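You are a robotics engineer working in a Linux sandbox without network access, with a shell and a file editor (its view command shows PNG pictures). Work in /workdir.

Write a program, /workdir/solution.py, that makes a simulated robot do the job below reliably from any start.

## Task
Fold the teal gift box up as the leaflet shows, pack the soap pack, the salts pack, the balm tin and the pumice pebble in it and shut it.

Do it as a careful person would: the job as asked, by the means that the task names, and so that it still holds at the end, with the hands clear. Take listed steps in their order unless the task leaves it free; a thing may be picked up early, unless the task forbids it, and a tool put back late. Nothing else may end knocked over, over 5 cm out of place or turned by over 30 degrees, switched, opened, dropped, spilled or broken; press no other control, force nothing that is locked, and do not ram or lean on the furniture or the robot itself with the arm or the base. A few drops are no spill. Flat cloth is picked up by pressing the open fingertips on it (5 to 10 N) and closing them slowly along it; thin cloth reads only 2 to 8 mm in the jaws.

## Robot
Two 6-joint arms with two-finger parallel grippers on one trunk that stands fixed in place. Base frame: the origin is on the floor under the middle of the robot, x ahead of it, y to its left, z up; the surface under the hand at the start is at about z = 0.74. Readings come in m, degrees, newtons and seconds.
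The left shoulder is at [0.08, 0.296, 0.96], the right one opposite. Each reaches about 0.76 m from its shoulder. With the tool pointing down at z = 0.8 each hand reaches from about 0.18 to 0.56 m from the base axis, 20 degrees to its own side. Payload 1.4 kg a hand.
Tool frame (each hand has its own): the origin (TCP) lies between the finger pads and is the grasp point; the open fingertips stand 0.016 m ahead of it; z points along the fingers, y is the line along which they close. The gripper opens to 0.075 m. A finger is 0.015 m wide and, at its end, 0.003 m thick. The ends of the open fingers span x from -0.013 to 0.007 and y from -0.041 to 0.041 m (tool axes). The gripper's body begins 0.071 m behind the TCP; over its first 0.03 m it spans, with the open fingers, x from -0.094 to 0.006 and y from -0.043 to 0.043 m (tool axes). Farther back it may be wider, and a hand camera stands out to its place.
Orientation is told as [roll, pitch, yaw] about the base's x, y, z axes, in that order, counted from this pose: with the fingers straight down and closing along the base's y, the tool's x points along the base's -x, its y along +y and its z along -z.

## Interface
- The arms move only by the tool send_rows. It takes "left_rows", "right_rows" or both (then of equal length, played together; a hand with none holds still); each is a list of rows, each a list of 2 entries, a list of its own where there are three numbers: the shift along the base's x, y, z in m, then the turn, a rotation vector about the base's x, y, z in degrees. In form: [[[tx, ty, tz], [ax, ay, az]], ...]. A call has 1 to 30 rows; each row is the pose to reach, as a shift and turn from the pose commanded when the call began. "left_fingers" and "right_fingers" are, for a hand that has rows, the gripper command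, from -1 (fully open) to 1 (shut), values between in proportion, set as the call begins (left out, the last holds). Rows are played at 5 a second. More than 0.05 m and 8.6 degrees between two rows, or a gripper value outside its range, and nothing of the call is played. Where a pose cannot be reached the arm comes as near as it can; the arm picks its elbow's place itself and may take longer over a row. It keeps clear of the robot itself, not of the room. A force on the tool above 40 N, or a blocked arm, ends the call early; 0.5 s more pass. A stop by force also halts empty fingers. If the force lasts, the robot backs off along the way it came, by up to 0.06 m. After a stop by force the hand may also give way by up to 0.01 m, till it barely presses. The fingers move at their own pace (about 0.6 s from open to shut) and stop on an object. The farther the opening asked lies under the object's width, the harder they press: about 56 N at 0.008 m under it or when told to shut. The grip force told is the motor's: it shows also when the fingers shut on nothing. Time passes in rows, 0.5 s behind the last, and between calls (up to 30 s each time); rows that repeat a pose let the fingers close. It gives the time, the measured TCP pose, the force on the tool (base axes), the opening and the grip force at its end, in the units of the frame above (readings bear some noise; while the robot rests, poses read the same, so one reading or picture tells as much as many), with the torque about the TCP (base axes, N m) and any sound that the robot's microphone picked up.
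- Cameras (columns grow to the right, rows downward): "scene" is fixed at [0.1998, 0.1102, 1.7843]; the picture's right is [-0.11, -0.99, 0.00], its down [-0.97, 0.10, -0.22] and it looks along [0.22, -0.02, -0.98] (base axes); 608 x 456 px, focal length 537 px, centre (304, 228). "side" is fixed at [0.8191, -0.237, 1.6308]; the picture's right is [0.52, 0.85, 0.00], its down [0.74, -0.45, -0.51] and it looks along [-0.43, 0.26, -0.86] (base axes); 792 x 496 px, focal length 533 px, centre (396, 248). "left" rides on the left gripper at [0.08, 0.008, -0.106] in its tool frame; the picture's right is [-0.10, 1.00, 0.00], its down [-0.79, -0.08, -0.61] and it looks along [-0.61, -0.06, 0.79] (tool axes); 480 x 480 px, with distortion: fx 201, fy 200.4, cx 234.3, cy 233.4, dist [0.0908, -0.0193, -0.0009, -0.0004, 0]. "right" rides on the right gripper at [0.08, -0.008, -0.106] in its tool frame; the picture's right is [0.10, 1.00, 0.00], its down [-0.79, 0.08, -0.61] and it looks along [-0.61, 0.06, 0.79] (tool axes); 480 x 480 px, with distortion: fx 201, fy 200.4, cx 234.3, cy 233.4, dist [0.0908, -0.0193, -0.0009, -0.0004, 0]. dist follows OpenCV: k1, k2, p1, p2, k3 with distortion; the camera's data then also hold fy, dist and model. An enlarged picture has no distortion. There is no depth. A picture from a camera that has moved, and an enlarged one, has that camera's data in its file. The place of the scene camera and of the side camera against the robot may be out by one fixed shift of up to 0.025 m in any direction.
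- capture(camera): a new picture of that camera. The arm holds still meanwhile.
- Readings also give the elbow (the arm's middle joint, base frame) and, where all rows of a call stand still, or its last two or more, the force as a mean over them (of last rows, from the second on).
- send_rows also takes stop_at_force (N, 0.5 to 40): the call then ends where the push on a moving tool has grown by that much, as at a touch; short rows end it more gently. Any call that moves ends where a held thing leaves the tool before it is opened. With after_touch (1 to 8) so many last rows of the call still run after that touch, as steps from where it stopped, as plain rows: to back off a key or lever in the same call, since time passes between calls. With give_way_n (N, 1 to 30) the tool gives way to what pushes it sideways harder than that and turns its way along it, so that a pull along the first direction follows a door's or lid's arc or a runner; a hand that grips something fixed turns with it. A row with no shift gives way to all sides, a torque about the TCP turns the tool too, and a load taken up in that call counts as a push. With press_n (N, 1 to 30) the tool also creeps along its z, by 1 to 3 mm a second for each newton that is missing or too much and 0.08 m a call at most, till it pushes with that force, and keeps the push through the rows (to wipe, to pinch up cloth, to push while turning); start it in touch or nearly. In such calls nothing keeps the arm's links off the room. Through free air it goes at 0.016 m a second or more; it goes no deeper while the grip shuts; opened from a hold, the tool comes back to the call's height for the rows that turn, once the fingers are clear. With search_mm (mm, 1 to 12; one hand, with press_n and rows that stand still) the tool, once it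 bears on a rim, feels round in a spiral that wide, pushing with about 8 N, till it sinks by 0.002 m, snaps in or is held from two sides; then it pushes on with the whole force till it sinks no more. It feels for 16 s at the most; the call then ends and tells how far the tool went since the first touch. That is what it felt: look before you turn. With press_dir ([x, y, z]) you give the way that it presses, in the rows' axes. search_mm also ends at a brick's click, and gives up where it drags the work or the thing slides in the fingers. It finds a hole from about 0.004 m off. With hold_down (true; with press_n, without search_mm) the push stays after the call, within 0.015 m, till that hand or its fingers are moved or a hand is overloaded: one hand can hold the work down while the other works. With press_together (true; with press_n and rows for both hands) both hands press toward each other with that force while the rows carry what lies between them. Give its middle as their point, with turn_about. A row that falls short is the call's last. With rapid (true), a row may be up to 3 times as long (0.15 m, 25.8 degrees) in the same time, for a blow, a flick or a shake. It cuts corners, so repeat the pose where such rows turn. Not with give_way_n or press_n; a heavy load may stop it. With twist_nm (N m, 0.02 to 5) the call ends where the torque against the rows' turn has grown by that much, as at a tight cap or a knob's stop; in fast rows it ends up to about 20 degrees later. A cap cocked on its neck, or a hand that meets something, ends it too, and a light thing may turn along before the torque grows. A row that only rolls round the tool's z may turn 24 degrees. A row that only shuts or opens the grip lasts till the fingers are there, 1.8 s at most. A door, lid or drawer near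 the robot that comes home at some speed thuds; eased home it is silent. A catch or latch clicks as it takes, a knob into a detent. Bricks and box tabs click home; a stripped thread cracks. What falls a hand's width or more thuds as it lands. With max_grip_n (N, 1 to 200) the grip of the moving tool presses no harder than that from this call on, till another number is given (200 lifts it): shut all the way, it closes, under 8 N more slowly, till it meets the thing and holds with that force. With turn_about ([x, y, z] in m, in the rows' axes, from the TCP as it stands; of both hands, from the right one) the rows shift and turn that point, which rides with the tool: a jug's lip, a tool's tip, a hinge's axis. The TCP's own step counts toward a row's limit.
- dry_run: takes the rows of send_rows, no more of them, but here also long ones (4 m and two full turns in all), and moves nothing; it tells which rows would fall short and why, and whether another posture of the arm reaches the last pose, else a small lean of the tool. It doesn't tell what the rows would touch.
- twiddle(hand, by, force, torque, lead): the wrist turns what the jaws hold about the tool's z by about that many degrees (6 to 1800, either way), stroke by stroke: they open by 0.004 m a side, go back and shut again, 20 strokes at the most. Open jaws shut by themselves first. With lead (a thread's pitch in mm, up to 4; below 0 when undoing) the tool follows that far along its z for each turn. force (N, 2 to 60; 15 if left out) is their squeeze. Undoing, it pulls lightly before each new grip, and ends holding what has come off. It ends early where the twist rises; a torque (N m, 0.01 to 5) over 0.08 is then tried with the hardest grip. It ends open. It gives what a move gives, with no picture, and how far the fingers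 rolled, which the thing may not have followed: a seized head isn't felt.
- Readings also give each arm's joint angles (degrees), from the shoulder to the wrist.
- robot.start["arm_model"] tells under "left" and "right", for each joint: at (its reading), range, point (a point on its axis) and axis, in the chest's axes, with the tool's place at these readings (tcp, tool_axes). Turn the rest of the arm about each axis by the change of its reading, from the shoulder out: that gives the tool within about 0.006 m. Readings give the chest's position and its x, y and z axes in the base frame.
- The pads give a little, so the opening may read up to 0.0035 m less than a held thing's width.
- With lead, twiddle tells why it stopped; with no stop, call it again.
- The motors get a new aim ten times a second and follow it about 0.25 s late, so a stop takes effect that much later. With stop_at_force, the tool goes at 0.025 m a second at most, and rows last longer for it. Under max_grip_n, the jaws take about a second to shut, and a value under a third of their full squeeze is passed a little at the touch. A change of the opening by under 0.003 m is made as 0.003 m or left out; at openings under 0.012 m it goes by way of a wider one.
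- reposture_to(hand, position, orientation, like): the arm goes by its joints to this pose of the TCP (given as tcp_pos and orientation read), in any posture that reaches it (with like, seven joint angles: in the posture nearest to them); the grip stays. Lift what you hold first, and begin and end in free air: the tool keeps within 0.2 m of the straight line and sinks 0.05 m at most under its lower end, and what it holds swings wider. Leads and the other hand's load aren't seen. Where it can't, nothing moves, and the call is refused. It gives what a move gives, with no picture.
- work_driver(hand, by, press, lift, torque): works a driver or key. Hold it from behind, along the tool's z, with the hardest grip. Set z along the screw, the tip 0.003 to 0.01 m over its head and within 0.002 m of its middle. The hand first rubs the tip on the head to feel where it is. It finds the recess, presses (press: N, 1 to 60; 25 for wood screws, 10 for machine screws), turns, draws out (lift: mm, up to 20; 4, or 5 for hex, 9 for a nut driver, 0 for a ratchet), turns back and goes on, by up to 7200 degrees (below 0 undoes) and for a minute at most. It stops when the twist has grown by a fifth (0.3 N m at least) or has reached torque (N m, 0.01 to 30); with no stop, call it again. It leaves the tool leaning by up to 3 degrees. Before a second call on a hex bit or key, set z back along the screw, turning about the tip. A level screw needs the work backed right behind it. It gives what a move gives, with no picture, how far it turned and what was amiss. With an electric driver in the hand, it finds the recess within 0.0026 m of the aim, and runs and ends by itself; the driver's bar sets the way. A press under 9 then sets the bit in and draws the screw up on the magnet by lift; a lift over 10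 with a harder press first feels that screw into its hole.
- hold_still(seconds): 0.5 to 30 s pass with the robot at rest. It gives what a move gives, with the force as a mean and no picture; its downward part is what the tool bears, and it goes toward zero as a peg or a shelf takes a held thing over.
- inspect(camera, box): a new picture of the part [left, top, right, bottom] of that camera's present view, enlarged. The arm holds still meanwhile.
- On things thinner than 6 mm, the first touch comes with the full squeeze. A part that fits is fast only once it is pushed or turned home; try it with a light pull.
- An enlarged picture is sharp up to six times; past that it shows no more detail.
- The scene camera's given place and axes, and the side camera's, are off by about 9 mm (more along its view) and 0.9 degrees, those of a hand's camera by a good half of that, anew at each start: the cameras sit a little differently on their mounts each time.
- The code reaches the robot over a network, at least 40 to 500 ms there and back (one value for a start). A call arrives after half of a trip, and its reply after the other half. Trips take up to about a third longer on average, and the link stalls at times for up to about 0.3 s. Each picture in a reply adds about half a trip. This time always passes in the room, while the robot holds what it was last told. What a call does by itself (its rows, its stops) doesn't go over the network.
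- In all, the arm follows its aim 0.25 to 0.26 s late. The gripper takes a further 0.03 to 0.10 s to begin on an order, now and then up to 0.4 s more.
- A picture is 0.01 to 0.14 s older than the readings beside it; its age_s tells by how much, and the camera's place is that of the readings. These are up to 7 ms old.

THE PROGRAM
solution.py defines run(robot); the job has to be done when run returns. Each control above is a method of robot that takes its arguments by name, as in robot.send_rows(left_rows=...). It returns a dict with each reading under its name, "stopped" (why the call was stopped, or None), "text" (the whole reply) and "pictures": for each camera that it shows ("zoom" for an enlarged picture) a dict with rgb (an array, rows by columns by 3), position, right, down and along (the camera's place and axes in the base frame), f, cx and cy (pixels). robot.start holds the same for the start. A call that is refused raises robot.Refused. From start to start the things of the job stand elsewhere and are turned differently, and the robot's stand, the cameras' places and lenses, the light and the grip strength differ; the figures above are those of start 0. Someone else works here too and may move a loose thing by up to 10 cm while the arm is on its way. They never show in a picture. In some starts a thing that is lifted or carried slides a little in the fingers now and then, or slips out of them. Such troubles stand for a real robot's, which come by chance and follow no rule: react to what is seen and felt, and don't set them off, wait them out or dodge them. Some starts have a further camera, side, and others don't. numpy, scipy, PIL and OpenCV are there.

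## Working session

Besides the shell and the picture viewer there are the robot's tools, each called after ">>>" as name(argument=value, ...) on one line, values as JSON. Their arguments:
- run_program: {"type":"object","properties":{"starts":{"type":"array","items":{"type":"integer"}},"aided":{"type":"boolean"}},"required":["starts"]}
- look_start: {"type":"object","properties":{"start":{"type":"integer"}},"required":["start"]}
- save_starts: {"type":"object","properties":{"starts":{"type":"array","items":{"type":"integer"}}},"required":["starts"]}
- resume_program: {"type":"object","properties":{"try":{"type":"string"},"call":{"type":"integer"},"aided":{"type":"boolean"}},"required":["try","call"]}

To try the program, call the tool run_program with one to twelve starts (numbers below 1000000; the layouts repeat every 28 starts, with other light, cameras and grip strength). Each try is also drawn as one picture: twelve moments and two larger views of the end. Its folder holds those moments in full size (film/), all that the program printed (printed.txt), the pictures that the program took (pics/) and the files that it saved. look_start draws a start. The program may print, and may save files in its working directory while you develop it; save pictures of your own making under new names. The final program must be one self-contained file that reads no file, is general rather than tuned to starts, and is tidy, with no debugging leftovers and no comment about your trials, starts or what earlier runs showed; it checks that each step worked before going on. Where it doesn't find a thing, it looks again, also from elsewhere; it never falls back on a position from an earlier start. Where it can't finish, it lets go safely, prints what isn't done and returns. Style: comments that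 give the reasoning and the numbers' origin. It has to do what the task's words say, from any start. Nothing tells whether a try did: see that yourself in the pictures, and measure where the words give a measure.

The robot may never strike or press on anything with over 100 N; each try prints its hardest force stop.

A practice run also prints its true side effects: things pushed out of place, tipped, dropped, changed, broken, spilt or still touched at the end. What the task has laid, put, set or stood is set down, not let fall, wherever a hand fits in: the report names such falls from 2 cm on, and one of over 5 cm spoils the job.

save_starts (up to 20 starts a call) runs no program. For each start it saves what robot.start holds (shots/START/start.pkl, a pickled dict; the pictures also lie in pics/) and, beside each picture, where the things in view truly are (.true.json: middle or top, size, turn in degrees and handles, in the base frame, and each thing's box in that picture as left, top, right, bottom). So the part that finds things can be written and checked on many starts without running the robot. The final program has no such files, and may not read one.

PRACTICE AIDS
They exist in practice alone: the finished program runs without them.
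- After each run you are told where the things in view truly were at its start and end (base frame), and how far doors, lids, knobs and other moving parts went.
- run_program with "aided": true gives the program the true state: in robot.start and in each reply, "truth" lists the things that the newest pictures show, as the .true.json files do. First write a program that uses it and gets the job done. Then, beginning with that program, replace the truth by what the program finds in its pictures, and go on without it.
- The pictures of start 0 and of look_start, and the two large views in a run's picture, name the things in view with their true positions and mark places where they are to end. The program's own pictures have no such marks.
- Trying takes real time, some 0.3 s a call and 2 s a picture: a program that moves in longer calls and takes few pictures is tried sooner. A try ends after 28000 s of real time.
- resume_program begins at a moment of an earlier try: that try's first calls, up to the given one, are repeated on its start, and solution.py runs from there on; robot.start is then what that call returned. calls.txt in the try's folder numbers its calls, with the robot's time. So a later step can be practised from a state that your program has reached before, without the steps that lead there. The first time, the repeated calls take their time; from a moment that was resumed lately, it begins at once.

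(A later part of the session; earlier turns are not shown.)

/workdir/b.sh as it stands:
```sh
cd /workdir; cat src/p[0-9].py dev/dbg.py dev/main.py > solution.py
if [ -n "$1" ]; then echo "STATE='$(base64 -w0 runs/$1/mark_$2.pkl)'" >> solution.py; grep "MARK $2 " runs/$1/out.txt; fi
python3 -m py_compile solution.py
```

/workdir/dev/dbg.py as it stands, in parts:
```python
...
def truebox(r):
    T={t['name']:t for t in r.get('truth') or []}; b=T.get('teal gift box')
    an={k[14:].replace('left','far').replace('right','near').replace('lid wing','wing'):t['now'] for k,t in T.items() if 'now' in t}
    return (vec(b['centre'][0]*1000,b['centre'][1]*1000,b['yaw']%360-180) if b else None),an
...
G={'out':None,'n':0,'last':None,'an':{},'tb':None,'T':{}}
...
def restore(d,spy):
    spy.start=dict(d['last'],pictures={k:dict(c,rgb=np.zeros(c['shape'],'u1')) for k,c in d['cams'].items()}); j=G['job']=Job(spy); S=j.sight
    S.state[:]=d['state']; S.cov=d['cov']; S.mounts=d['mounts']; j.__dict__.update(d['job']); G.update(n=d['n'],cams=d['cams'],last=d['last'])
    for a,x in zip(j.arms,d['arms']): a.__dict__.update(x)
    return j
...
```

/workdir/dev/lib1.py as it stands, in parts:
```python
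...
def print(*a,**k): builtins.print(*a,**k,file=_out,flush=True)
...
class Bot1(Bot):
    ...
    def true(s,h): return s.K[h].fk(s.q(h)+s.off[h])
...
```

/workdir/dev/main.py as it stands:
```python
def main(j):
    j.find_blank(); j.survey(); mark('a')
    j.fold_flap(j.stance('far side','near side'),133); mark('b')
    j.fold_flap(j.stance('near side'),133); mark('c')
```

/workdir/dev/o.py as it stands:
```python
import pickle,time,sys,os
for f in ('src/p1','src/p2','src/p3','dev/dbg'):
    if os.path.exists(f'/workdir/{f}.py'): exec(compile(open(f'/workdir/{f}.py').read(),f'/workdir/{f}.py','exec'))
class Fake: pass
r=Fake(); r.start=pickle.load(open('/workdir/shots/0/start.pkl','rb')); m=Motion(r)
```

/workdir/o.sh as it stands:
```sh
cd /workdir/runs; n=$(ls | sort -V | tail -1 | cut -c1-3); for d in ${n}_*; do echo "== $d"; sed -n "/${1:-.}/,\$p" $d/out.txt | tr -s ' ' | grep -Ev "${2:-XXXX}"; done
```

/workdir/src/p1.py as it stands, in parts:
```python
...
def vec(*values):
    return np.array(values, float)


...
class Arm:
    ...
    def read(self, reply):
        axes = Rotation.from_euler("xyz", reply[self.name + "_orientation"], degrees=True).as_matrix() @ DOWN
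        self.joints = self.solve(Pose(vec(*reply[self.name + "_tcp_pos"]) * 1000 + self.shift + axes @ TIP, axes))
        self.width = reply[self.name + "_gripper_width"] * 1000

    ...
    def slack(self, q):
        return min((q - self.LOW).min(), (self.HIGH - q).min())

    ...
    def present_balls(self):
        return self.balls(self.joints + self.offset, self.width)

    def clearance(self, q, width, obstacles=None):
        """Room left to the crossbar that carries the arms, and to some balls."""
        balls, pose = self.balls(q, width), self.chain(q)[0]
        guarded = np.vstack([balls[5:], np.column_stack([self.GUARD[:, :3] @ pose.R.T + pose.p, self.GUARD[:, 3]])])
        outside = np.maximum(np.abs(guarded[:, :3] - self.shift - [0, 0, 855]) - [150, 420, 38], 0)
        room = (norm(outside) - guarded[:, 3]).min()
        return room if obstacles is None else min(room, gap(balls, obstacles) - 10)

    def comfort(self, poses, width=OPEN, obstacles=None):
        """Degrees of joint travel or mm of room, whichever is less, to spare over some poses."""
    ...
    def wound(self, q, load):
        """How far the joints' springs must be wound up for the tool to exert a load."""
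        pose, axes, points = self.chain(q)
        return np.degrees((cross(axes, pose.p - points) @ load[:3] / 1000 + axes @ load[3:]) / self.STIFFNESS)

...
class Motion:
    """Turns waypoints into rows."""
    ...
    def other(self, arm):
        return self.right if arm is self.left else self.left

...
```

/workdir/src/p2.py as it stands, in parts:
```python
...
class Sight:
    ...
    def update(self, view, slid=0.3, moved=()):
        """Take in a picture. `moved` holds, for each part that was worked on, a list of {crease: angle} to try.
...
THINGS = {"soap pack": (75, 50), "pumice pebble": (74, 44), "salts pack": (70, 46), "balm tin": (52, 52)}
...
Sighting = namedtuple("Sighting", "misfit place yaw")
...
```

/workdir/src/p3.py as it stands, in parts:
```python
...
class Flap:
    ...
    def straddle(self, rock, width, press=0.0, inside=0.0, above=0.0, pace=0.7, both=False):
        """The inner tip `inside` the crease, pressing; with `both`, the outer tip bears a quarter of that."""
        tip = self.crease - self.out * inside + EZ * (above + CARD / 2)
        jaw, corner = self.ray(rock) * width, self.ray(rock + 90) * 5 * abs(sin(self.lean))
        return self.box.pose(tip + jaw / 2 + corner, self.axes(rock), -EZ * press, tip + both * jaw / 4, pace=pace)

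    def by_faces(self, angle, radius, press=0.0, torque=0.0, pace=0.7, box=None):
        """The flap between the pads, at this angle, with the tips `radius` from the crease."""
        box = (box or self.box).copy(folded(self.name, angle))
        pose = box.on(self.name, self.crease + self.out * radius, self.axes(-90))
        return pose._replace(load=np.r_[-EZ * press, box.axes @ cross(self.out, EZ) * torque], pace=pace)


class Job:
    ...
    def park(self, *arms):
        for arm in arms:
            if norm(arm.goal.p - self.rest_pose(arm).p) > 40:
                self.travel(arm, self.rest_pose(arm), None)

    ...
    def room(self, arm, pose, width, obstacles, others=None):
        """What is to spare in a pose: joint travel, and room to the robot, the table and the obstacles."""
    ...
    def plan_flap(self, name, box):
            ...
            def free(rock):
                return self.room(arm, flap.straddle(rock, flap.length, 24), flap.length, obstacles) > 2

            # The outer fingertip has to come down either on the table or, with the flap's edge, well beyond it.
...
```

>>> run_program(starts=[0,5,15,25], aided=true)

```text
start 0: the program ran to its end; ended at 28 s after 16 calls; force stops 0; side effects: none; picture: runs/039_start0/film.png
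truly, at the start (base frame, m): teal gift box middle [0.386, 0.062, 0.741], turned -159.0 degrees; soap pack middle [0.326, 0.433, 0.751], turned -120.0 degrees; teal gift box inside top [0.387, 0.061, 0.743], turned -159.0 degrees; salts pack middle [0.531, -0.302, 0.751], turned -141.0 degrees; balm tin middle [0.316, -0.292, 0.75], turned 1.0 degrees; pumice pebble middle [0.446, 0.416, 0.751], turned 67.0 degrees; teal gift box inner wall middle [0.325, 0.221, 0.741], turned to 0.0 degrees (shut 90.0, open 0.0); teal gift box right back ear middle [0.311, -0.091, 0.741], turned to 0.0 degrees (shut 90.0, open 0.0); teal gift box wall top middle [0.335, 0.196, 0.741], turned to -0.0 degrees (shut 90.0, open 0.0); teal gift box front wall middle [0.344, 0.17, 0.741], turned to -0.0 degrees (shut 90.0, open 0.0); teal gift box right lid wing middle [0.361, -0.194, 0.741], turned to 0.0 degrees (shut 90.0, open 0.0); teal gift box back wall middle [0.428, -0.046, 0.741], turned to -0.0 degrees (shut 90.0, open 0.0); teal gift box right side middle [0.269, 0.017, 0.741], turned to 0.0 degrees (shut 90.0, open 0.0); teal gift box left front ear middle [0.461, 0.217, 0.741], turned to -0.0 degrees (shut 90.0, open 0.0); teal gift box right front ear middle [0.227, 0.126, 0.741], turned to -0.0 degrees (shut 90.0, open 0.0); teal gift box lid middle [0.468, -0.149, 0.741], turned to 0.0 degrees (shut 90.0, open 0.0)
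truly, at the end (base frame, m): teal gift box middle [0.386, 0.062, 0.741], turned -159.0 degrees; soap pack middle [0.326, 0.433, 0.751], turned -120.0 degrees; teal gift box inside top [0.387, 0.061, 0.743], turned -159.0 degrees; salts pack middle [0.531, -0.302, 0.751], turned -141.0 degrees; balm tin middle [0.316, -0.292, 0.75], turned 1.0 degrees; pumice pebble middle [0.446, 0.416, 0.751], turned 67.0 degrees; teal gift box inner wall middle [0.325, 0.221, 0.741], turned to 0.0 degrees (shut 90.0, open 0.0); teal gift box wall top middle [0.335, 0.196, 0.741], turned to -0.0 degrees (shut 90.0, open 0.0); teal gift box right lid wing middle [0.361, -0.194, 0.741], turned to 0.0 degrees (shut 90.0, open 0.0); teal gift box front wall middle [0.344, 0.17, 0.741], turned to -0.0 degrees (shut 90.0, open 0.0); teal gift box left front ear middle [0.461, 0.217, 0.741], turned to -0.0 degrees (shut 90.0, open 0.0); teal gift box lid flap middle [0.506, -0.248, 0.741], turned to 0.0 degrees (shut 90.0, open 0.0); teal gift box right front ear middle [0.227, 0.126, 0.741], turned to -0.0 degrees (shut 90.0, open 0.0); teal gift box lid middle [0.468, -0.149, 0.741], turned to 0.0 degrees (shut 90.0, open 0.0); teal gift box right back ear middle [0.311, -0.091, 0.741], turned to 0.0 degrees (shut 90.0, open 0.0)
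truly, parts that move: teal gift box inner wall turns from 90 (shut) to 0 (open) degrees: 0 at the start, 0 to 0 on the way, 0 at the end; teal gift box right back ear turns from 90 (shut) to 0 (open) degrees: 0 at the start, 0 to 0 on the way, 0 at the end; teal gift box wall top turns from 90 (shut) to 0 (open) degrees: -0 at the start, -0 to -0 on the way, -0 at the end; teal gift box front wall turns from 90 (shut) to 0 (open) degrees: -0 at the start, -0 to -0 on the way, -0 at the end; teal gift box right lid wing turns from 90 (shut) to 0 (open) degrees: 0 at the start, 0 to 0 on the way, 0 at the end; teal gift box back wall turns from 90 (shut) to 0 (open) degrees: -0 at the start, -0 to -0 on the way, -0 at the end; teal gift box right side turns from 90 (shut) to 0 (open) degrees: 0 at the start, 0 to 0 on the way, 0 at the end; teal gift box left front ear turns from 90 (shut) to 0 (open) degrees: -0 at the start, -0 to -0 on the way, -0 at the end

start 5: the program ran to its end; ended at 25 s after 16 calls; force stops 0; side effects: none; picture: runs/039_start5/film.png
truly, at the start (base frame, m): teal gift box middle [0.491, 0.063, 0.741], turned 160.0 degrees; soap pack middle [0.351, 0.33, 0.751], turned -59.0 degrees; teal gift box inside top [0.49, 0.061, 0.743], turned 160.0 degrees; salts pack middle [0.509, -0.359, 0.751], turned -1.0 degrees; balm tin middle [0.416, -0.412, 0.75], turned 127.0 degrees; pumice pebble middle [0.503, 0.363, 0.751], turned -136.0 degrees; teal gift box right lid wing middle [0.305, -0.114, 0.741], turned to 0.0 degrees (shut 90.0, open 0.0); teal gift box lid middle [0.415, -0.15, 0.741], turned to 0.0 degrees (shut 90.0, open 0.0); teal gift box right back ear middle [0.334, -0.003, 0.741], turned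 to 0.0 degrees (shut 90.0, open 0.0); teal gift box lid flap middle [0.379, -0.25, 0.741], turned to 0.0 degrees (shut 90.0, open 0.0); teal gift box right side middle [0.373, 0.105, 0.741], turned to 0.0 degrees (shut 90.0, open 0.0); teal gift box back wall middle [0.452, -0.046, 0.741], turned to -0.0 degrees (shut 90.0, open 0.0); teal gift box right front ear middle [0.412, 0.216, 0.741], turned to -0.0 degrees (shut 90.0, open 0.0); teal gift box left lid wing middle [0.523, -0.192, 0.741], turned to 0.0 degrees (shut 90.0, open 0.0); teal gift box front wall middle [0.53, 0.172, 0.741], turned to -0.0 degrees (shut 90.0, open 0.0); teal gift box left back ear middle [0.57, -0.088, 0.741], turned to 0.0 degrees (shut 90.0, open 0.0)
truly, at the end (base frame, m): teal gift box middle [0.491, 0.063, 0.741], turned 160.0 degrees; soap pack middle [0.351, 0.33, 0.751], turned -59.0 degrees; teal gift box inside top [0.49, 0.061, 0.743], turned 160.0 degrees; salts pack middle [0.509, -0.359, 0.751], turned -1.0 degrees; balm tin middle [0.416, -0.412, 0.75], turned 127.0 degrees; pumice pebble middle [0.503, 0.363, 0.751], turned -136.0 degrees; teal gift box lid flap middle [0.379, -0.25, 0.741], turned to 0.0 degrees (shut 90.0, open 0.0); teal gift box right front ear middle [0.412, 0.216, 0.741], turned to -0.0 degrees (shut 90.0, open 0.0); teal gift box lid middle [0.415, -0.15, 0.741], turned to 0.0 degrees (shut 90.0, open 0.0); teal gift box right lid wing middle [0.305, -0.114, 0.741], turned to 0.0 degrees (shut 90.0, open 0.0); teal gift box inner wall middle [0.548, 0.223, 0.741], turned to 0.0 degrees (shut 90.0, open 0.0); teal gift box left lid wing middle [0.523, -0.192, 0.741], turned to 0.0 degrees (shut 90.0, open 0.0); teal gift box right side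 middle [0.373, 0.105, 0.741], turned to 0.0 degrees (shut 90.0, open 0.0); teal gift box wall top middle [0.539, 0.198, 0.741], turned to -0.0 degrees (shut 90.0, open 0.0)
truly, parts that move: teal gift box right lid wing turns from 90 (shut) to 0 (open) degrees: 0 at the start, 0 to 0 on the way, 0 at the end; teal gift box lid turns from 90 (shut) to 0 (open) degrees: 0 at the start, 0 to 0 on the way, 0 at the end; teal gift box right back ear turns from 90 (shut) to 0 (open) degrees: 0 at the start, 0 to 0 on the way, 0 at the end; teal gift box lid flap turns from 90 (shut) to 0 (open) degrees: 0 at the start, 0 to 0 on the way, 0 at the end; teal gift box right side turns from 90 (shut) to 0 (open) degrees: 0 at the start, 0 to 0 on the way, 0 at the end; teal gift box back wall turns from 90 (shut) to 0 (open) degrees: -0 at the start, -0 to -0 on the way, -0 at the end; teal gift box right front ear turns from 90 (shut) to 0 (open) degrees: -0 at the start, -0 to -0 on the way, -0 at the end; teal gift box left lid wing turns from 90 (shut) to 0 (open) degrees: 0 at the start, 0 to 0 on the way, 0 at the end

start 15: the program ran to its end; ended at 24 s after 15 calls; force stops 0; side effects: none; picture: runs/039_start15/film.png
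truly, at the start (base frame, m): teal gift box middle [0.51, 0.094, 0.741], turned -163.0 degrees; soap pack middle [0.426, 0.345, 0.751], turned 59.0 degrees; teal gift box inside top [0.511, 0.092, 0.743], turned -163.0 degrees; salts pack middle [0.568, -0.415, 0.751], turned 105.0 degrees; balm tin middle [0.445, -0.423, 0.75], turned -173.0 degrees; pumice pebble middle [0.581, 0.342, 0.751], turned -160.0 degrees; teal gift box inner wall middle [0.46, 0.256, 0.741], turned to 0.0 degrees (shut 90.0, open 0.0); teal gift box right front ear middle [0.356, 0.169, 0.741], turned to -0.0 degrees (shut 90.0, open 0.0); teal gift box wall top middle [0.468, 0.23, 0.741], turned to -0.0 degrees (shut 90.0, open 0.0); teal gift box front wall middle [0.476, 0.204, 0.741], turned to -0.0 degrees (shut 90.0, open 0.0); teal gift box right lid wing middle [0.468, -0.16, 0.741], turned to 0.0 degrees (shut 90.0, open 0.0)
truly, at the end (base frame, m): teal gift box middle [0.51, 0.094, 0.741], turned -163.0 degrees; soap pack middle [0.426, 0.345, 0.751], turned 59.0 degrees; teal gift box inside top [0.511, 0.092, 0.743], turned -163.0 degrees; salts pack middle [0.568, -0.415, 0.751], turned 105.0 degrees; balm tin middle [0.445, -0.423, 0.75], turned -173.0 degrees; pumice pebble middle [0.581, 0.342, 0.751], turned -160.0 degrees; teal gift box inner wall middle [0.46, 0.256, 0.741], turned to 0.0 degrees (shut 90.0, open 0.0); teal gift box wall top middle [0.468, 0.23, 0.741], turned to -0.0 degrees (shut 90.0, open 0.0); teal gift box right front ear middle [0.356, 0.169, 0.741], turned to -0.0 degrees (shut 90.0, open 0.0); teal gift box front wall middle [0.476, 0.204, 0.741], turned to -0.0 degrees (shut 90.0, open 0.0); teal gift box right lid wing middle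 [0.468, -0.16, 0.741], turned to 0.0 degrees (shut 90.0, open 0.0)
truly, parts that move: teal gift box inner wall turns from 90 (shut) to 0 (open) degrees: 0 at the start, 0 to 0 on the way, 0 at the end; teal gift box right front ear turns from 90 (shut) to 0 (open) degrees: -0 at the start, -0 to -0 on the way, -0 at the end; teal gift box wall top turns from 90 (shut) to 0 (open) degrees: -0 at the start, -0 to -0 on the way, -0 at the end; teal gift box front wall turns from 90 (shut) to 0 (open) degrees: -0 at the start, -0 to -0 on the way, -0 at the end; teal gift box right lid wing turns from 90 (shut) to 0 (open) degrees: 0 at the start, 0 to 0 on the way, 0 at the end; teal gift box right side turns from 90 (shut) to 0 (open) degrees: 0 at the start, 0 to 0 on the way, 0 at the end; teal gift box right back ear turns from 90 (shut) to 0 (open) degrees: 0 at the start, 0 to 0 on the way, 0 at the end; teal gift box left front ear turns from 90 (shut) to 0 (open) degrees: -0 at the start, -0 to -0 on the way, -0 at the end

start 25: the program ran to its end; ended at 26 s after 16 calls; force stops 0; side effects: none; picture: runs/039_start25/film.png
truly, at the start (base frame, m): teal gift box middle [0.489, 0.01, 0.741], turned 149.0 degrees; soap pack middle [0.427, 0.257, 0.751], turned -25.0 degrees; teal gift box inside top [0.488, 0.008, 0.743], turned 149.0 degrees; salts pack middle [0.594, -0.414, 0.751], turned -87.0 degrees; balm tin middle [0.393, -0.455, 0.75], turned 139.0 degrees; pumice pebble middle [0.55, 0.279, 0.751], turned -170.0 degrees; teal gift box right back ear middle [0.322, -0.025, 0.741], turned to 0.0 degrees (shut 90.0, open 0.0); teal gift box right lid wing middle [0.272, -0.128, 0.741], turned to 0.0 degrees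 (shut 90.0, open 0.0); teal gift box right side middle [0.381, 0.074, 0.741], turned to 0.0 degrees (shut 90.0, open 0.0); teal gift box lid middle [0.373, -0.185, 0.741], turned to -0.0 degrees (shut 90.0, open 0.0); teal gift box lid flap middle [0.319, -0.276, 0.741], turned to 0.0 degrees (shut 90.0, open 0.0); teal gift box back wall middle [0.429, -0.09, 0.741], turned to -0.0 degrees (shut 90.0, open 0.0); teal gift box right front ear middle [0.441, 0.175, 0.741], turned to -0.0 degrees (shut 90.0, open 0.0); teal gift box left lid wing middle [0.471, -0.246, 0.741], turned to 0.0 degrees (shut 90.0, open 0.0); teal gift box left back ear middle [0.537, -0.153, 0.741], turned to 0.0 degrees (shut 90.0, open 0.0); teal gift box front wall middle [0.548, 0.109, 0.741], turned to -0.0 degrees (shut 90.0, open 0.0)
truly, at the end (base frame, m): teal gift box middle [0.489, 0.01, 0.741], turned 149.0 degrees; soap pack middle [0.427, 0.257, 0.751], turned -25.0 degrees; teal gift box inside top [0.488, 0.008, 0.743], turned 149.0 degrees; salts pack middle [0.594, -0.414, 0.751], turned -87.0 degrees; balm tin middle [0.393, -0.455, 0.75], turned 139.0 degrees; pumice pebble middle [0.55, 0.279, 0.751], turned -170.0 degrees; teal gift box lid flap middle [0.319, -0.276, 0.741], turned to 0.0 degrees (shut 90.0, open 0.0); teal gift box left lid wing middle [0.471, -0.246, 0.741], turned to 0.0 degrees (shut 90.0, open 0.0); teal gift box lid middle [0.373, -0.185, 0.741], turned to -0.0 degrees (shut 90.0, open 0.0); teal gift box right front ear middle [0.441, 0.175, 0.741], turned to -0.0 degrees (shut 90.0, open 0.0); teal gift box right lid wing middle [0.272, -0.128, 0.741], turned to 0.0 degrees (shut 90.0, open 0.0)
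truly, parts that move: teal gift box right back ear turns from 90 (shut) to 0 (open) degrees: 0 at the start, 0 to 0 on the way, 0 at the end; teal gift box right lid wing turns from 90 (shut) to 0 (open) degrees: 0 at the start, 0 to 0 on the way, 0 at the end; teal gift box right side turns from 90 (shut) to 0 (open) degrees: 0 at the start, 0 to 0 on the way, 0 at the end; teal gift box lid turns from 90 (shut) to 0 (open) degrees: -0 at the start, -0 to -0 on the way, -0 at the end; teal gift box lid flap turns from 90 (shut) to 0 (open) degrees: 0 at the start, 0 to 0 on the way, 0 at the end; teal gift box back wall turns from 90 (shut) to 0 (open) degrees: -0 at the start, -0 to -0 on the way, -0 at the end; teal gift box right front ear turns from 90 (shut) to 0 (open) degrees: -0 at the start, -0 to -0 on the way, -0 at the end; teal gift box left lid wing turns from 90 (shut) to 0 (open) degrees: 0 at the start, 0 to 0 on the way, 0 at the end
```

```bash
cd /workdir && ./o.sh
```

```text
== 039_start0
12 edge 206.0 B[ 4 -3 0] 
16 things pu[-5 1 -1] so[-3 3 1] sa[-7 5 -5] ba[-5 3 52] 
ast):
 File "solution.py", line 1141, in run
 try: main(j)
 ~~~~^^^
 File "solution.py", line 1144, in main
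 j.find_blank(); j.survey(); mark('a')
 ~~~~^^^^^
 File "solution.py", line 1130, in mark
 pickle.dump(d,open(f'mark_{name}.pkl','wb')); log('MARK',name,G['n'],'T%.0f'%G['last']['clock'])
 ~~~~~~~~~~~^^^^^^^^^^^^^^^^^^^^^^^^^^^^^^^^^
_pickle.PicklingError: Can't pickle <class '<run_path>.Sighting'>: import of module '<run_path>' failed

== 039_start15
11 edge 317.0 B[-10 2 0] 
15 things so[11 -1 -1] pu[10 -2 1] sa[4 0 0] ba[ 7 -1 -54] 
ast):
 File "solution.py", line 1141, in run
 try: main(j)
 ~~~~^^^
 File "solution.py", line 1144, in main
 j.find_blank(); j.survey(); mark('a')
 ~~~~^^^^^
 File "solution.py", line 1130, in mark
 pickle.dump(d,open(f'mark_{name}.pkl','wb')); log('MARK',name,G['n'],'T%.0f'%G['last']['clock'])
 ~~~~~~~~~~~^^^^^^^^^^^^^^^^^^^^^^^^^^^^^^^^^
_pickle.PicklingError: Can't pickle <class '<run_path>.Sighting'>: import of module '<run_path>' failed

== 039_start25
12 edge 309.0 B[ 1 -2 0] 
16 things so[-1 3 -1] pu[-2 1 1] ba[ 1 4 -33] sa[-1 7 3] 
ast):
 File "solution.py", line 1141, in run
 try: main(j)
 ~~~~^^^
 File "solution.py", line 1144, in main
 j.find_blank(); j.survey(); mark('a')
 ~~~~^^^^^
 File "solution.py", line 1130, in mark
 pickle.dump(d,open(f'mark_{name}.pkl','wb')); log('MARK',name,G['n'],'T%.0f'%G['last']['clock'])
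 ~~~~~~~~~~~^^^^^^^^^^^^^^^^^^^^^^^^^^^^^^^^^
_pickle.PicklingError: Can't pickle <class '<run_path>.Sighting'>: import of module '<run_path>' failed

== 039_start5
12 edge 257.0 B[2 2 0] 
16 things so[-2 -1 -1] pu[-1 -5 2] ba[ -2 -2 -84] sa[-2 -2 -1] 
ast):
 File "solution.py", line 1141, in run
 try: main(j)
 ~~~~^^^
 File "solution.py", line 1144, in main
 j.find_blank(); j.survey(); mark('a')
 ~~~~^^^^^
 File "solution.py", line 1130, in mark
 pickle.dump(d,open(f'mark_{name}.pkl','wb')); log('MARK',name,G['n'],'T%.0f'%G['last']['clock'])
 ~~~~~~~~~~~^^^^^^^^^^^^^^^^^^^^^^^^^^^^^^^^^
_pickle.PicklingError: Can't pickle <class '<run_path>.Sighting'>: import of module '<run_path>' failed
```

```bash
cd /workdir && python3 - <<'E'
s=open('/workdir/dev/dbg.py').read()
s=s.replace("    pickle.dump(d,open(f'mark","    d['job']['things']={n:tuple(t) for n,t in j.things.items()}\n    pickle.dump(d,open(f'mark").replace("    for a,x in zip(j.arms,d['arms'])","    j.things={n:Sighting(*t) for n,t in j.things.items()}\n    for a,x in zip(j.arms,d['arms'])")
open('/workdir/dev/dbg.py','w').write(s)
E
cat > dev/f.py <<'E'
# offline kinematic run: python3 dev/f.py START...   (no physics, no pictures)
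exec(open('/workdir/dev/o.py').read()); exec(open('/workdir/dev/main.py').read())
import json
def log(*a): print(*a)
V='-v' in sys.argv
def note(s,on=True):
    if on and (V or s.startswith('route')): print('  ',s)
tip=where=snap=mark=keep=seen=lambda *a,**k:None
def play(self,tracks,width=None,squeeze=200,wait=0):
    for a,t in tracks.items():
        sl=min(a.slack(q) for q,_ in t); cl=min(a.clearance(q+a.wound(q,l),a.width,self.other(a).present_balls()) for q,l in t[::2])
        if sl<-1 or cl<-3: print('   !!',[f.name+':%d'%f.lineno for f in traceback.extract_stack() if f.name not in('go','move','play','main','<module>')],'slack %.0f clear %.0f'%(sl,cl))
        a.joints=a.aim=a.command=t[-1][0]; a.load=t[-1][1]
        if width is not None: a.width=max(width,G.get('w',2.5))
    G['t']+=(len(t)+wait)/5+.8; return True
Motion.play=play
def look(self,arm,slid=0,moved=()):
    who=traceback.extract_stack()[-2].name
    for sh in moved:
        for n in sh[0]:
            k=.5 if n in('wall top','inner wall') else 1
            self.box[n]=FAKE.get(who,lambda n,a,k:sh[len(sh)//2][n])(n,self.box[n],k)
FAKE={'stroke':lambda n,a,k:35*k,'let_go':lambda n,a,k:70*k,'turn_ear':lambda n,a,k:.63*(G['top']-16)}
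Job.look=look
for s in [int(a) for a in sys.argv[1:] if a.isdigit()]:
    r.start=pickle.load(open(f'shots/{s}/start.pkl','rb')); j=G['job']=Job(r); T={}; G['t']=0
    for cam in('scene','side','left','right'):
        for k in (s,s+28):
            if os.path.exists(f:=f'shots/{k}/pics/000_{cam}.true.json'): T.update({t['name']:t for t in json.load(open(f))['things']})
    def fb():
        j.park(*j.arms); j.box.numbers[:3]=truebox({'truth':T.values()})[0]; j.edge={0:202,1:213,5:257,6:270,7:255,13:205,14:267,15:319,22:258,25:309}.get(s,j.box.numbers[0]-185-s%4*15)
    def sv(): j.things={n:Sighting(0,vec(*T[n]['centre'][:2],.74)*1000,T[n]['yaw']) for n in THINGS if n in T}
    j.find_blank=fb; j.survey=sv
    try: main(j); print(s,'ok',j.edge,j.box.numbers[:3],'T%.0f'%G['t'])
    except GiveUp as e: print(s,'GIVEUP',e,j.edge,j.box.numbers[:3])
E
time python3 dev/f.py $(seq 0 27) 2>&1 | tail -60
```

```text
0 ok 202 [420. 112.   0.] T90
1 ok 213 [420. 117.   0.] T90
2 ok 165.0 [400.  16.   0.] T97
   !! ['fold_flap:295'] slack -2 clear 60
   !! ['fold_flap:297'] slack -2 clear 72
3 ok 220.0 [400.  67.   0.] T88
   !! ['fold_flap:294', 'seize:274', 'stroke:250'] slack 61 clear -9
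4 ok 256.0 [376.  87.   0.] T97
   !! ['fold_flap:294', 'seize:274', 'stroke:250'] slack 62 clear -8
5 ok 257 [377.  90.   0.] T98
6 ok 270 [400. 130.   0.] T97
   !! ['fold_flap:295'] slack -3 clear 97
   !! ['fold_flap:297'] slack -3 clear 112
7 ok 255 [440. 109.   0.] T89
8 ok 285.0 [420.  70.   0.] T97
9 ok 294.0 [420. 130.   0.] T96
10 ok 264.0 [400.  39.   0.] T108
11 ok 254.0 [420. 130.   0.] T89
12 ok 305.0 [425.  16.   0.] T101
13 ok 205 [420. 115.   0.] T92
14 ok 267 [400.  -5.   0.] T103
15 ok 319 [439. 107.   0.] T87
16 ok 242.0 [420. 140.   0.] T89
17 ok 270.0 [400. 130.   0.] T99
18 ok 267.0 [400. 130.   0.] T96
19 ok 240.0 [420.  56.   0.] T96
20 ok 299.0 [419.   9.   0.] T99
21 ok 287.0 [420. 104.   0.] T95
   !! ['fold_flap:294', 'seize:274', 'stroke:250'] slack 62 clear -7
22 ok 258 [378.  90.   0.] T97
   !! ['fold_flap:295'] slack -2 clear 97
   !! ['fold_flap:297'] slack -2 clear 112
23 ok 255.0 [440. 130.   0.] T87
24 ok 309.0 [429. 130.   0.] T90
25 ok 309 [429.  22.   0.] T99
26 ok 266.0 [400.  47.   0.] T96
27 ok 151.0 [400.  80.   0.] T88
real	1m10.339s
user	1m10.112s
sys	0m0.170s
```

```bash
cd /workdir && python3 - <<'E'
s=open('src/p3.py').read()
s=s.replace('''                return self.room(arm, flap.straddle(rock, flap.length, 24), flap.length, obstacles) > 2
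''','''                extreme = flap.by_faces(90 + rock, 20) if rock > 0 else flap.straddle(rock, flap.length, above=10)
                return min(self.room(arm, flap.straddle(rock, flap.length, 24), flap.length, obstacles),
                           arm.comfort([extreme]) + 2) > 2
''')
open('src/p3.py','w').write(s)
E
python3 dev/f.py 0 5 15 25 7; ./b.sh
```

```text
0 ok 202 [400. 130.   0.] T87
5 ok 257 [377.  90.   0.] T98
15 ok 319 [439. 107.   0.] T87
25 ok 309 [440.  22.   0.] T99
7 ok 255 [440. 109.   0.] T91
```

>>> run_program(starts=[0,5,15,25], aided=true)

```text
start 0: the program ran to its end; ended at 231 s after 117 calls; force stops 4, the hardest at 47 N; side effects: none; picture: runs/040_start0/film.png
truly, at the start (base frame, m): teal gift box middle [0.386, 0.062, 0.741], turned -159.0 degrees; soap pack middle [0.326, 0.433, 0.751], turned -120.0 degrees; teal gift box inside top [0.387, 0.061, 0.743], turned -159.0 degrees; salts pack middle [0.531, -0.302, 0.751], turned -141.0 degrees; balm tin middle [0.316, -0.292, 0.75], turned 1.0 degrees; pumice pebble middle [0.446, 0.416, 0.751], turned 67.0 degrees; teal gift box inner wall middle [0.325, 0.221, 0.741], turned to 0.0 degrees (shut 90.0, open 0.0); teal gift box right back ear middle [0.311, -0.091, 0.741], turned to 0.0 degrees (shut 90.0, open 0.0); teal gift box wall top middle [0.335, 0.196, 0.741], turned to -0.0 degrees (shut 90.0, open 0.0); teal gift box front wall middle [0.344, 0.17, 0.741], turned to -0.0 degrees (shut 90.0, open 0.0); teal gift box right lid wing middle [0.361, -0.194, 0.741], turned to 0.0 degrees (shut 90.0, open 0.0); teal gift box back wall middle [0.428, -0.046, 0.741], turned to -0.0 degrees (shut 90.0, open 0.0); teal gift box right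 side middle [0.269, 0.017, 0.741], turned to 0.0 degrees (shut 90.0, open 0.0); teal gift box left front ear middle [0.461, 0.217, 0.741], turned to -0.0 degrees (shut 90.0, open 0.0); teal gift box right front ear middle [0.227, 0.126, 0.741], turned to -0.0 degrees (shut 90.0, open 0.0); teal gift box lid middle [0.468, -0.149, 0.741], turned to 0.0 degrees (shut 90.0, open 0.0)
truly, at the end (base frame, m): teal gift box middle [0.396, 0.091, 0.742], turned -180.0 degrees; soap pack middle [0.326, 0.433, 0.751], turned -120.0 degrees; teal gift box inside top [0.396, 0.089, 0.743], turned -180.0 degrees; salts pack middle [0.531, -0.302, 0.751], turned -141.0 degrees; balm tin middle [0.316, -0.292, 0.75], turned 1.0 degrees; pumice pebble middle [0.446, 0.416, 0.751], turned 67.0 degrees; teal gift box right side middle [0.286, 0.09, 0.764], turned to 70.0 degrees (shut 90.0, open 0.0); teal gift box right front ear middle [0.285, 0.208, 0.764], turned to -1.4 degrees (shut 90.0, open 0.0); teal gift box front wall middle [0.395, 0.207, 0.742], turned to 0.2 degrees (shut 90.0, open 0.0); teal gift box wall top middle [0.395, 0.234, 0.742], turned to 1.0 degrees (shut 90.0, open 0.0); teal gift box inner wall middle [0.395, 0.255, 0.758], turned to 41.6 degrees (shut 90.0, open 0.0); teal gift box right back ear middle [0.287, -0.025, 0.764], turned to 0.2 degrees (shut 90.0, open 0.0); teal gift box back wall middle [0.396, -0.025, 0.742], turned to -0.0 degrees (shut 90.0, open 0.0); teal gift box left side middle [0.506, 0.091, 0.764], turned to 67.6 degrees (shut 90.0, open 0.0); teal gift box left front ear middle [0.506, 0.209, 0.763], turned to -1.2 degrees (shut 90.0, open 0.0); teal gift box left back ear middle [0.507, -0.024, 0.764], turned to 0.3 degrees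 (shut 90.0, open 0.0)
truly, parts that move: teal gift box inner wall turns from 90 (shut) to 0 (open) degrees: 0 at the start, 0 to 79.8 on the way, 41.6 at the end; teal gift box right back ear turns from 90 (shut) to 0 (open) degrees: 0 at the start, 0 to 1.3 on the way, 0.2 at the end; teal gift box wall top turns from 90 (shut) to 0 (open) degrees: -0 at the start, -0 to 8.6 on the way, 1 at the end; teal gift box front wall turns from 90 (shut) to 0 (open) degrees: -0 at the start, -0.1 to 6.5 on the way, 0.2 at the end; teal gift box right lid wing turns from 90 (shut) to 0 (open) degrees: 0 at the start, 0 to 0.2 on the way, 0.2 at the end; teal gift box back wall turns from 90 (shut) to 0 (open) degrees: -0 at the start, -2 to 1.3 on the way, -0 at the end; teal gift box right side turns from 90 (shut) to 0 (open) degrees: 0 at the start, 0 to 131.7 on the way, 70 at the end; teal gift box left front ear turns from 90 (shut) to 0 (open) degrees: -0 at the start, -1.6 to 0.3 on the way, -1.2 at the end

start 5: the program ran to its end; ended at 168 s after 86 calls; force stops 0; side effects: none; picture: runs/040_start5/film.png
truly, at the start (base frame, m): teal gift box middle [0.491, 0.063, 0.741], turned 160.0 degrees; soap pack middle [0.351, 0.33, 0.751], turned -59.0 degrees; teal gift box inside top [0.49, 0.061, 0.743], turned 160.0 degrees; salts pack middle [0.509, -0.359, 0.751], turned -1.0 degrees; balm tin middle [0.416, -0.412, 0.75], turned 127.0 degrees; pumice pebble middle [0.503, 0.363, 0.751], turned -136.0 degrees; teal gift box right lid wing middle [0.305, -0.114, 0.741], turned to 0.0 degrees (shut 90.0, open 0.0); teal gift box lid middle [0.415, -0.15, 0.741], turned to 0.0 degrees (shut 90.0, open 0.0); teal gift box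 right back ear middle [0.334, -0.003, 0.741], turned to 0.0 degrees (shut 90.0, open 0.0); teal gift box lid flap middle [0.379, -0.25, 0.741], turned to 0.0 degrees (shut 90.0, open 0.0); teal gift box right side middle [0.373, 0.105, 0.741], turned to 0.0 degrees (shut 90.0, open 0.0); teal gift box back wall middle [0.452, -0.046, 0.741], turned to -0.0 degrees (shut 90.0, open 0.0); teal gift box right front ear middle [0.412, 0.216, 0.741], turned to -0.0 degrees (shut 90.0, open 0.0); teal gift box left lid wing middle [0.523, -0.192, 0.741], turned to 0.0 degrees (shut 90.0, open 0.0); teal gift box front wall middle [0.53, 0.172, 0.741], turned to -0.0 degrees (shut 90.0, open 0.0); teal gift box left back ear middle [0.57, -0.088, 0.741], turned to 0.0 degrees (shut 90.0, open 0.0)
truly, at the end (base frame, m): teal gift box middle [0.396, 0.088, 0.742], turned -179.0 degrees; soap pack middle [0.351, 0.33, 0.751], turned -59.0 degrees; teal gift box inside top [0.396, 0.086, 0.743], turned -179.0 degrees; salts pack middle [0.509, -0.359, 0.751], turned -1.0 degrees; balm tin middle [0.416, -0.412, 0.75], turned 127.0 degrees; pumice pebble middle [0.503, 0.363, 0.751], turned -136.0 degrees; teal gift box right side middle [0.286, 0.086, 0.764], turned to 69.2 degrees (shut 90.0, open 0.0); teal gift box right front ear middle [0.283, 0.203, 0.764], turned to -1.4 degrees (shut 90.0, open 0.0); teal gift box front wall middle [0.394, 0.203, 0.742], turned to 1.0 degrees (shut 90.0, open 0.0); teal gift box right back ear middle [0.288, -0.03, 0.764], turned to 0.2 degrees (shut 90.0, open 0.0); teal gift box wall top middle [0.394, 0.231, 0.742], turned to 0.9 degrees (shut 90.0, open 0.0); teal gift box inner wall middle [0.393, 0.249, 0.761], turned to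 48.3 degrees (shut 90.0, open 0.0); teal gift box back wall middle [0.398, -0.028, 0.742], turned to -0.0 degrees (shut 90.0, open 0.0); teal gift box left side middle [0.507, 0.09, 0.764], turned to 67.7 degrees (shut 90.0, open 0.0); teal gift box left front ear middle [0.505, 0.207, 0.764], turned to -1.1 degrees (shut 90.0, open 0.0); teal gift box left back ear middle [0.509, -0.026, 0.764], turned to 0.2 degrees (shut 90.0, open 0.0)
truly, parts that move: teal gift box right lid wing turns from 90 (shut) to 0 (open) degrees: 0 at the start, 0 to 0.1 on the way, 0.1 at the end; teal gift box lid turns from 90 (shut) to 0 (open) degrees: 0 at the start, -0.2 to 0.1 on the way, 0.1 at the end; teal gift box right back ear turns from 90 (shut) to 0 (open) degrees: 0 at the start, 0 to 0.2 on the way, 0.2 at the end; teal gift box lid flap turns from 90 (shut) to 0 (open) degrees: 0 at the start, 0 to 0 on the way, 0 at the end; teal gift box right side turns from 90 (shut) to 0 (open) degrees: 0 at the start, 0 to 131.9 on the way, 69.2 at the end; teal gift box back wall turns from 90 (shut) to 0 (open) degrees: -0 at the start, -1.9 to 0.2 on the way, -0 at the end; teal gift box right front ear turns from 90 (shut) to 0 (open) degrees: -0 at the start, -2.5 to 0.6 on the way, -1.4 at the end; teal gift box left lid wing turns from 90 (shut) to 0 (open) degrees: 0 at the start, 0 to 0.1 on the way, 0.1 at the end

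start 15: the program ran to its end; ended at 251 s after 134 calls; force stops 14, the hardest at 54 N; side effects: gift box right side is still touched; picture: runs/040_start15/film.png
truly, at the start (base frame, m): teal gift box middle [0.51, 0.094, 0.741], turned -163.0 degrees; soap pack middle [0.426, 0.345, 0.751], turned 59.0 degrees; teal gift box inside top [0.511, 0.092, 0.743], turned -163.0 degrees; salts pack middle [0.568, -0.415, 0.751], turned 105.0 degrees; balm tin middle [0.445, -0.423, 0.75], turned -173.0 degrees; pumice pebble middle [0.581, 0.342, 0.751], turned -160.0 degrees; teal gift box inner wall middle [0.46, 0.256, 0.741], turned to 0.0 degrees (shut 90.0, open 0.0); teal gift box right front ear middle [0.356, 0.169, 0.741], turned to -0.0 degrees (shut 90.0, open 0.0); teal gift box wall top middle [0.468, 0.23, 0.741], turned to -0.0 degrees (shut 90.0, open 0.0); teal gift box front wall middle [0.476, 0.204, 0.741], turned to -0.0 degrees (shut 90.0, open 0.0); teal gift box right lid wing middle [0.468, -0.16, 0.741], turned to 0.0 degrees (shut 90.0, open 0.0)
truly, at the end (base frame, m): teal gift box middle [0.619, -0.127, 0.748], turned 152.0 degrees; soap pack middle [0.426, 0.345, 0.751], turned 59.0 degrees; teal gift box inside top [0.619, -0.128, 0.749], turned 152.0 degrees; salts pack middle [0.577, -0.483, 0.751], turned 92.0 degrees; balm tin middle [0.435, -0.455, 0.75], turned -175.0 degrees; pumice pebble middle [0.581, 0.342, 0.751], turned -160.0 degrees; teal gift box right side middle [0.508, -0.068, 0.744], turned to 0.0 degrees (shut 90.0, open 0.0); teal gift box right front ear middle [0.563, 0.036, 0.747], turned to 1.0 degrees (shut 90.0, open 0.0); teal gift box right back ear middle [0.455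, -0.17, 0.742], turned to 1.2 degrees (shut 90.0, open 0.0); teal gift box front wall middle [0.673, -0.024, 0.751], turned to 2.1 degrees (shut 90.0, open 0.0); teal gift box wall top middle [0.686, 0.0, 0.753], turned to 2.7 degrees (shut 90.0, open 0.0); teal gift box inner wall middle [0.697, 0.021, 0.765], turned to 23.2 degrees (shut 90.0, open 0.0); teal gift box back wall middle [0.565, -0.229, 0.745], turned to 0.5 degrees (shut 90.0, open 0.0); teal gift box right lid wing middle [0.41, -0.275, 0.742], turned to 1.3 degrees (shut 90.0, open 0.0); teal gift box lid flap middle [0.464, -0.42, 0.744], turned to 0.0 degrees (shut 90.0, open 0.0); teal gift box left side middle [0.716, -0.178, 0.773], turned to 67.9 degrees (shut 90.0, open 0.0)
truly, parts that move: teal gift box inner wall turns from 90 (shut) to 0 (open) degrees: 0 at the start, -0.3 to 69.7 on the way, 23.2 at the end; teal gift box right front ear turns from 90 (shut) to 0 (open) degrees: -0 at the start, -0 to 1.4 on the way, 1 at the end; teal gift box wall top turns from 90 (shut) to 0 (open) degrees: -0 at the start, -4.1 to 11.8 on the way, 2.7 at the end; teal gift box front wall turns from 90 (shut) to 0 (open) degrees: -0 at the start, -1.8 to 7.4 on the way, 2.1 at the end; teal gift box right lid wing turns from 90 (shut) to 0 (open) degrees: 0 at the start, 0 to 1.3 on the way, 1.3 at the end; teal gift box right side turns from 90 (shut) to 0 (open) degrees: 0 at the start, -0.1 to 1.9 on the way, 0 at the end; teal gift box right back ear turns from 90 (shut) to 0 (open) degrees: 0 at the start, 0 to 1.3 on the way, 1.2 at the end; teal gift box left front ear turns from 90 (shut) to 0 (open) degrees: -0 at the start, -1 to 0.1 on the way, -0.8 at the end

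start 25: the program ran to its end; ended at 167 s after 88 calls; force stops 2, the hardest at 42 N; side effects: none; picture: runs/040_start25/film.png
truly, at the start (base frame, m): teal gift box middle [0.489, 0.01, 0.741], turned 149.0 degrees; soap pack middle [0.427, 0.257, 0.751], turned -25.0 degrees; teal gift box inside top [0.488, 0.008, 0.743], turned 149.0 degrees; salts pack middle [0.594, -0.414, 0.751], turned -87.0 degrees; balm tin middle [0.393, -0.455, 0.75], turned 139.0 degrees; pumice pebble middle [0.55, 0.279, 0.751], turned -170.0 degrees; teal gift box right back ear middle [0.322, -0.025, 0.741], turned to 0.0 degrees (shut 90.0, open 0.0); teal gift box right lid wing middle [0.272, -0.128, 0.741], turned to 0.0 degrees (shut 90.0, open 0.0); teal gift box right side middle [0.381, 0.074, 0.741], turned to 0.0 degrees (shut 90.0, open 0.0); teal gift box lid middle [0.373, -0.185, 0.741], turned to -0.0 degrees (shut 90.0, open 0.0); teal gift box lid flap middle [0.319, -0.276, 0.741], turned to 0.0 degrees (shut 90.0, open 0.0); teal gift box back wall middle [0.429, -0.09, 0.741], turned to -0.0 degrees (shut 90.0, open 0.0); teal gift box right front ear middle [0.441, 0.175, 0.741], turned to -0.0 degrees (shut 90.0, open 0.0); teal gift box left lid wing middle [0.471, -0.246, 0.741], turned to 0.0 degrees (shut 90.0, open 0.0); teal gift box left back ear middle [0.537, -0.153, 0.741], turned to 0.0 degrees (shut 90.0, open 0.0); teal gift box front wall middle [0.548, 0.109, 0.741], turned to -0.0 degrees (shut 90.0, open 0.0)
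truly, at the end (base frame, m): teal gift box middle [0.412, 0.028, 0.742], turned -178.0 degrees; soap pack middle [0.427, 0.257, 0.751], turned -25.0 degrees; teal gift box inside top [0.412, 0.026, 0.743], turned -178.0 degrees; salts pack middle [0.594, -0.414, 0.751], turned -87.0 degrees; balm tin middle [0.393, -0.455, 0.75], turned 139.0 degrees; pumice pebble middle [0.55, 0.279, 0.751], turned -170.0 degrees; teal gift box right side middle [0.302, 0.023, 0.764], turned to 70.3 degrees (shut 90.0, open 0.0); teal gift box right back ear middle [0.307, -0.092, 0.764], turned to -0.0 degrees (shut 90.0, open 0.0); teal gift box right front ear middle [0.297, 0.141, 0.764], turned to -1.4 degrees (shut 90.0, open 0.0); teal gift box back wall middle [0.416, -0.088, 0.742], turned to -0.0 degrees (shut 90.0, open 0.0); teal gift box front wall middle [0.407, 0.143, 0.742], turned to 1.0 degrees (shut 90.0, open 0.0); teal gift box wall top middle [0.406, 0.171, 0.742], turned to -1.2 degrees (shut 90.0, open 0.0); teal gift box inner wall middle [0.405, 0.192, 0.757], turned to 39.7 degrees (shut 90.0, open 0.0); teal gift box left side middle [0.522, 0.032, 0.764], turned to 69.2 degrees (shut 90.0, open 0.0); teal gift box right lid wing middle [0.305, -0.206, 0.742], turned to 0.0 degrees (shut 90.0, open 0.0); teal gift box left back ear middle [0.526, -0.083, 0.764], turned to 0.1 degrees (shut 90.0, open 0.0)
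truly, parts that move: teal gift box right back ear turns from 90 (shut) to 0 (open) degrees: 0 at the start, 0 to 0.3 on the way, -0 at the end; teal gift box right lid wing turns from 90 (shut) to 0 (open) degrees: 0 at the start, 0 to 0 on the way, 0 at the end; teal gift box right side turns from 90 (shut) to 0 (open) degrees: 0 at the start, 0 to 134.1 on the way, 70.3 at the end; teal gift box lid turns from 90 (shut) to 0 (open) degrees: -0 at the start, -0 to -0 on the way, -0 at the end; teal gift box lid flap turns from 90 (shut) to 0 (open) degrees: 0 at the start, 0 to 0 on the way, 0 at the end; teal gift box back wall turns from 90 (shut) to 0 (open) degrees: -0 at the start, -1.6 to 0.1 on the way, -0 at the end; teal gift box right front ear turns from 90 (shut) to 0 (open) degrees: -0 at the start, -1.9 to 0.2 on the way, -1.4 at the end; teal gift box left lid wing turns from 90 (shut) to 0 (open) degrees: 0 at the start, 0 to 0.1 on the way, 0.1 at the end
```

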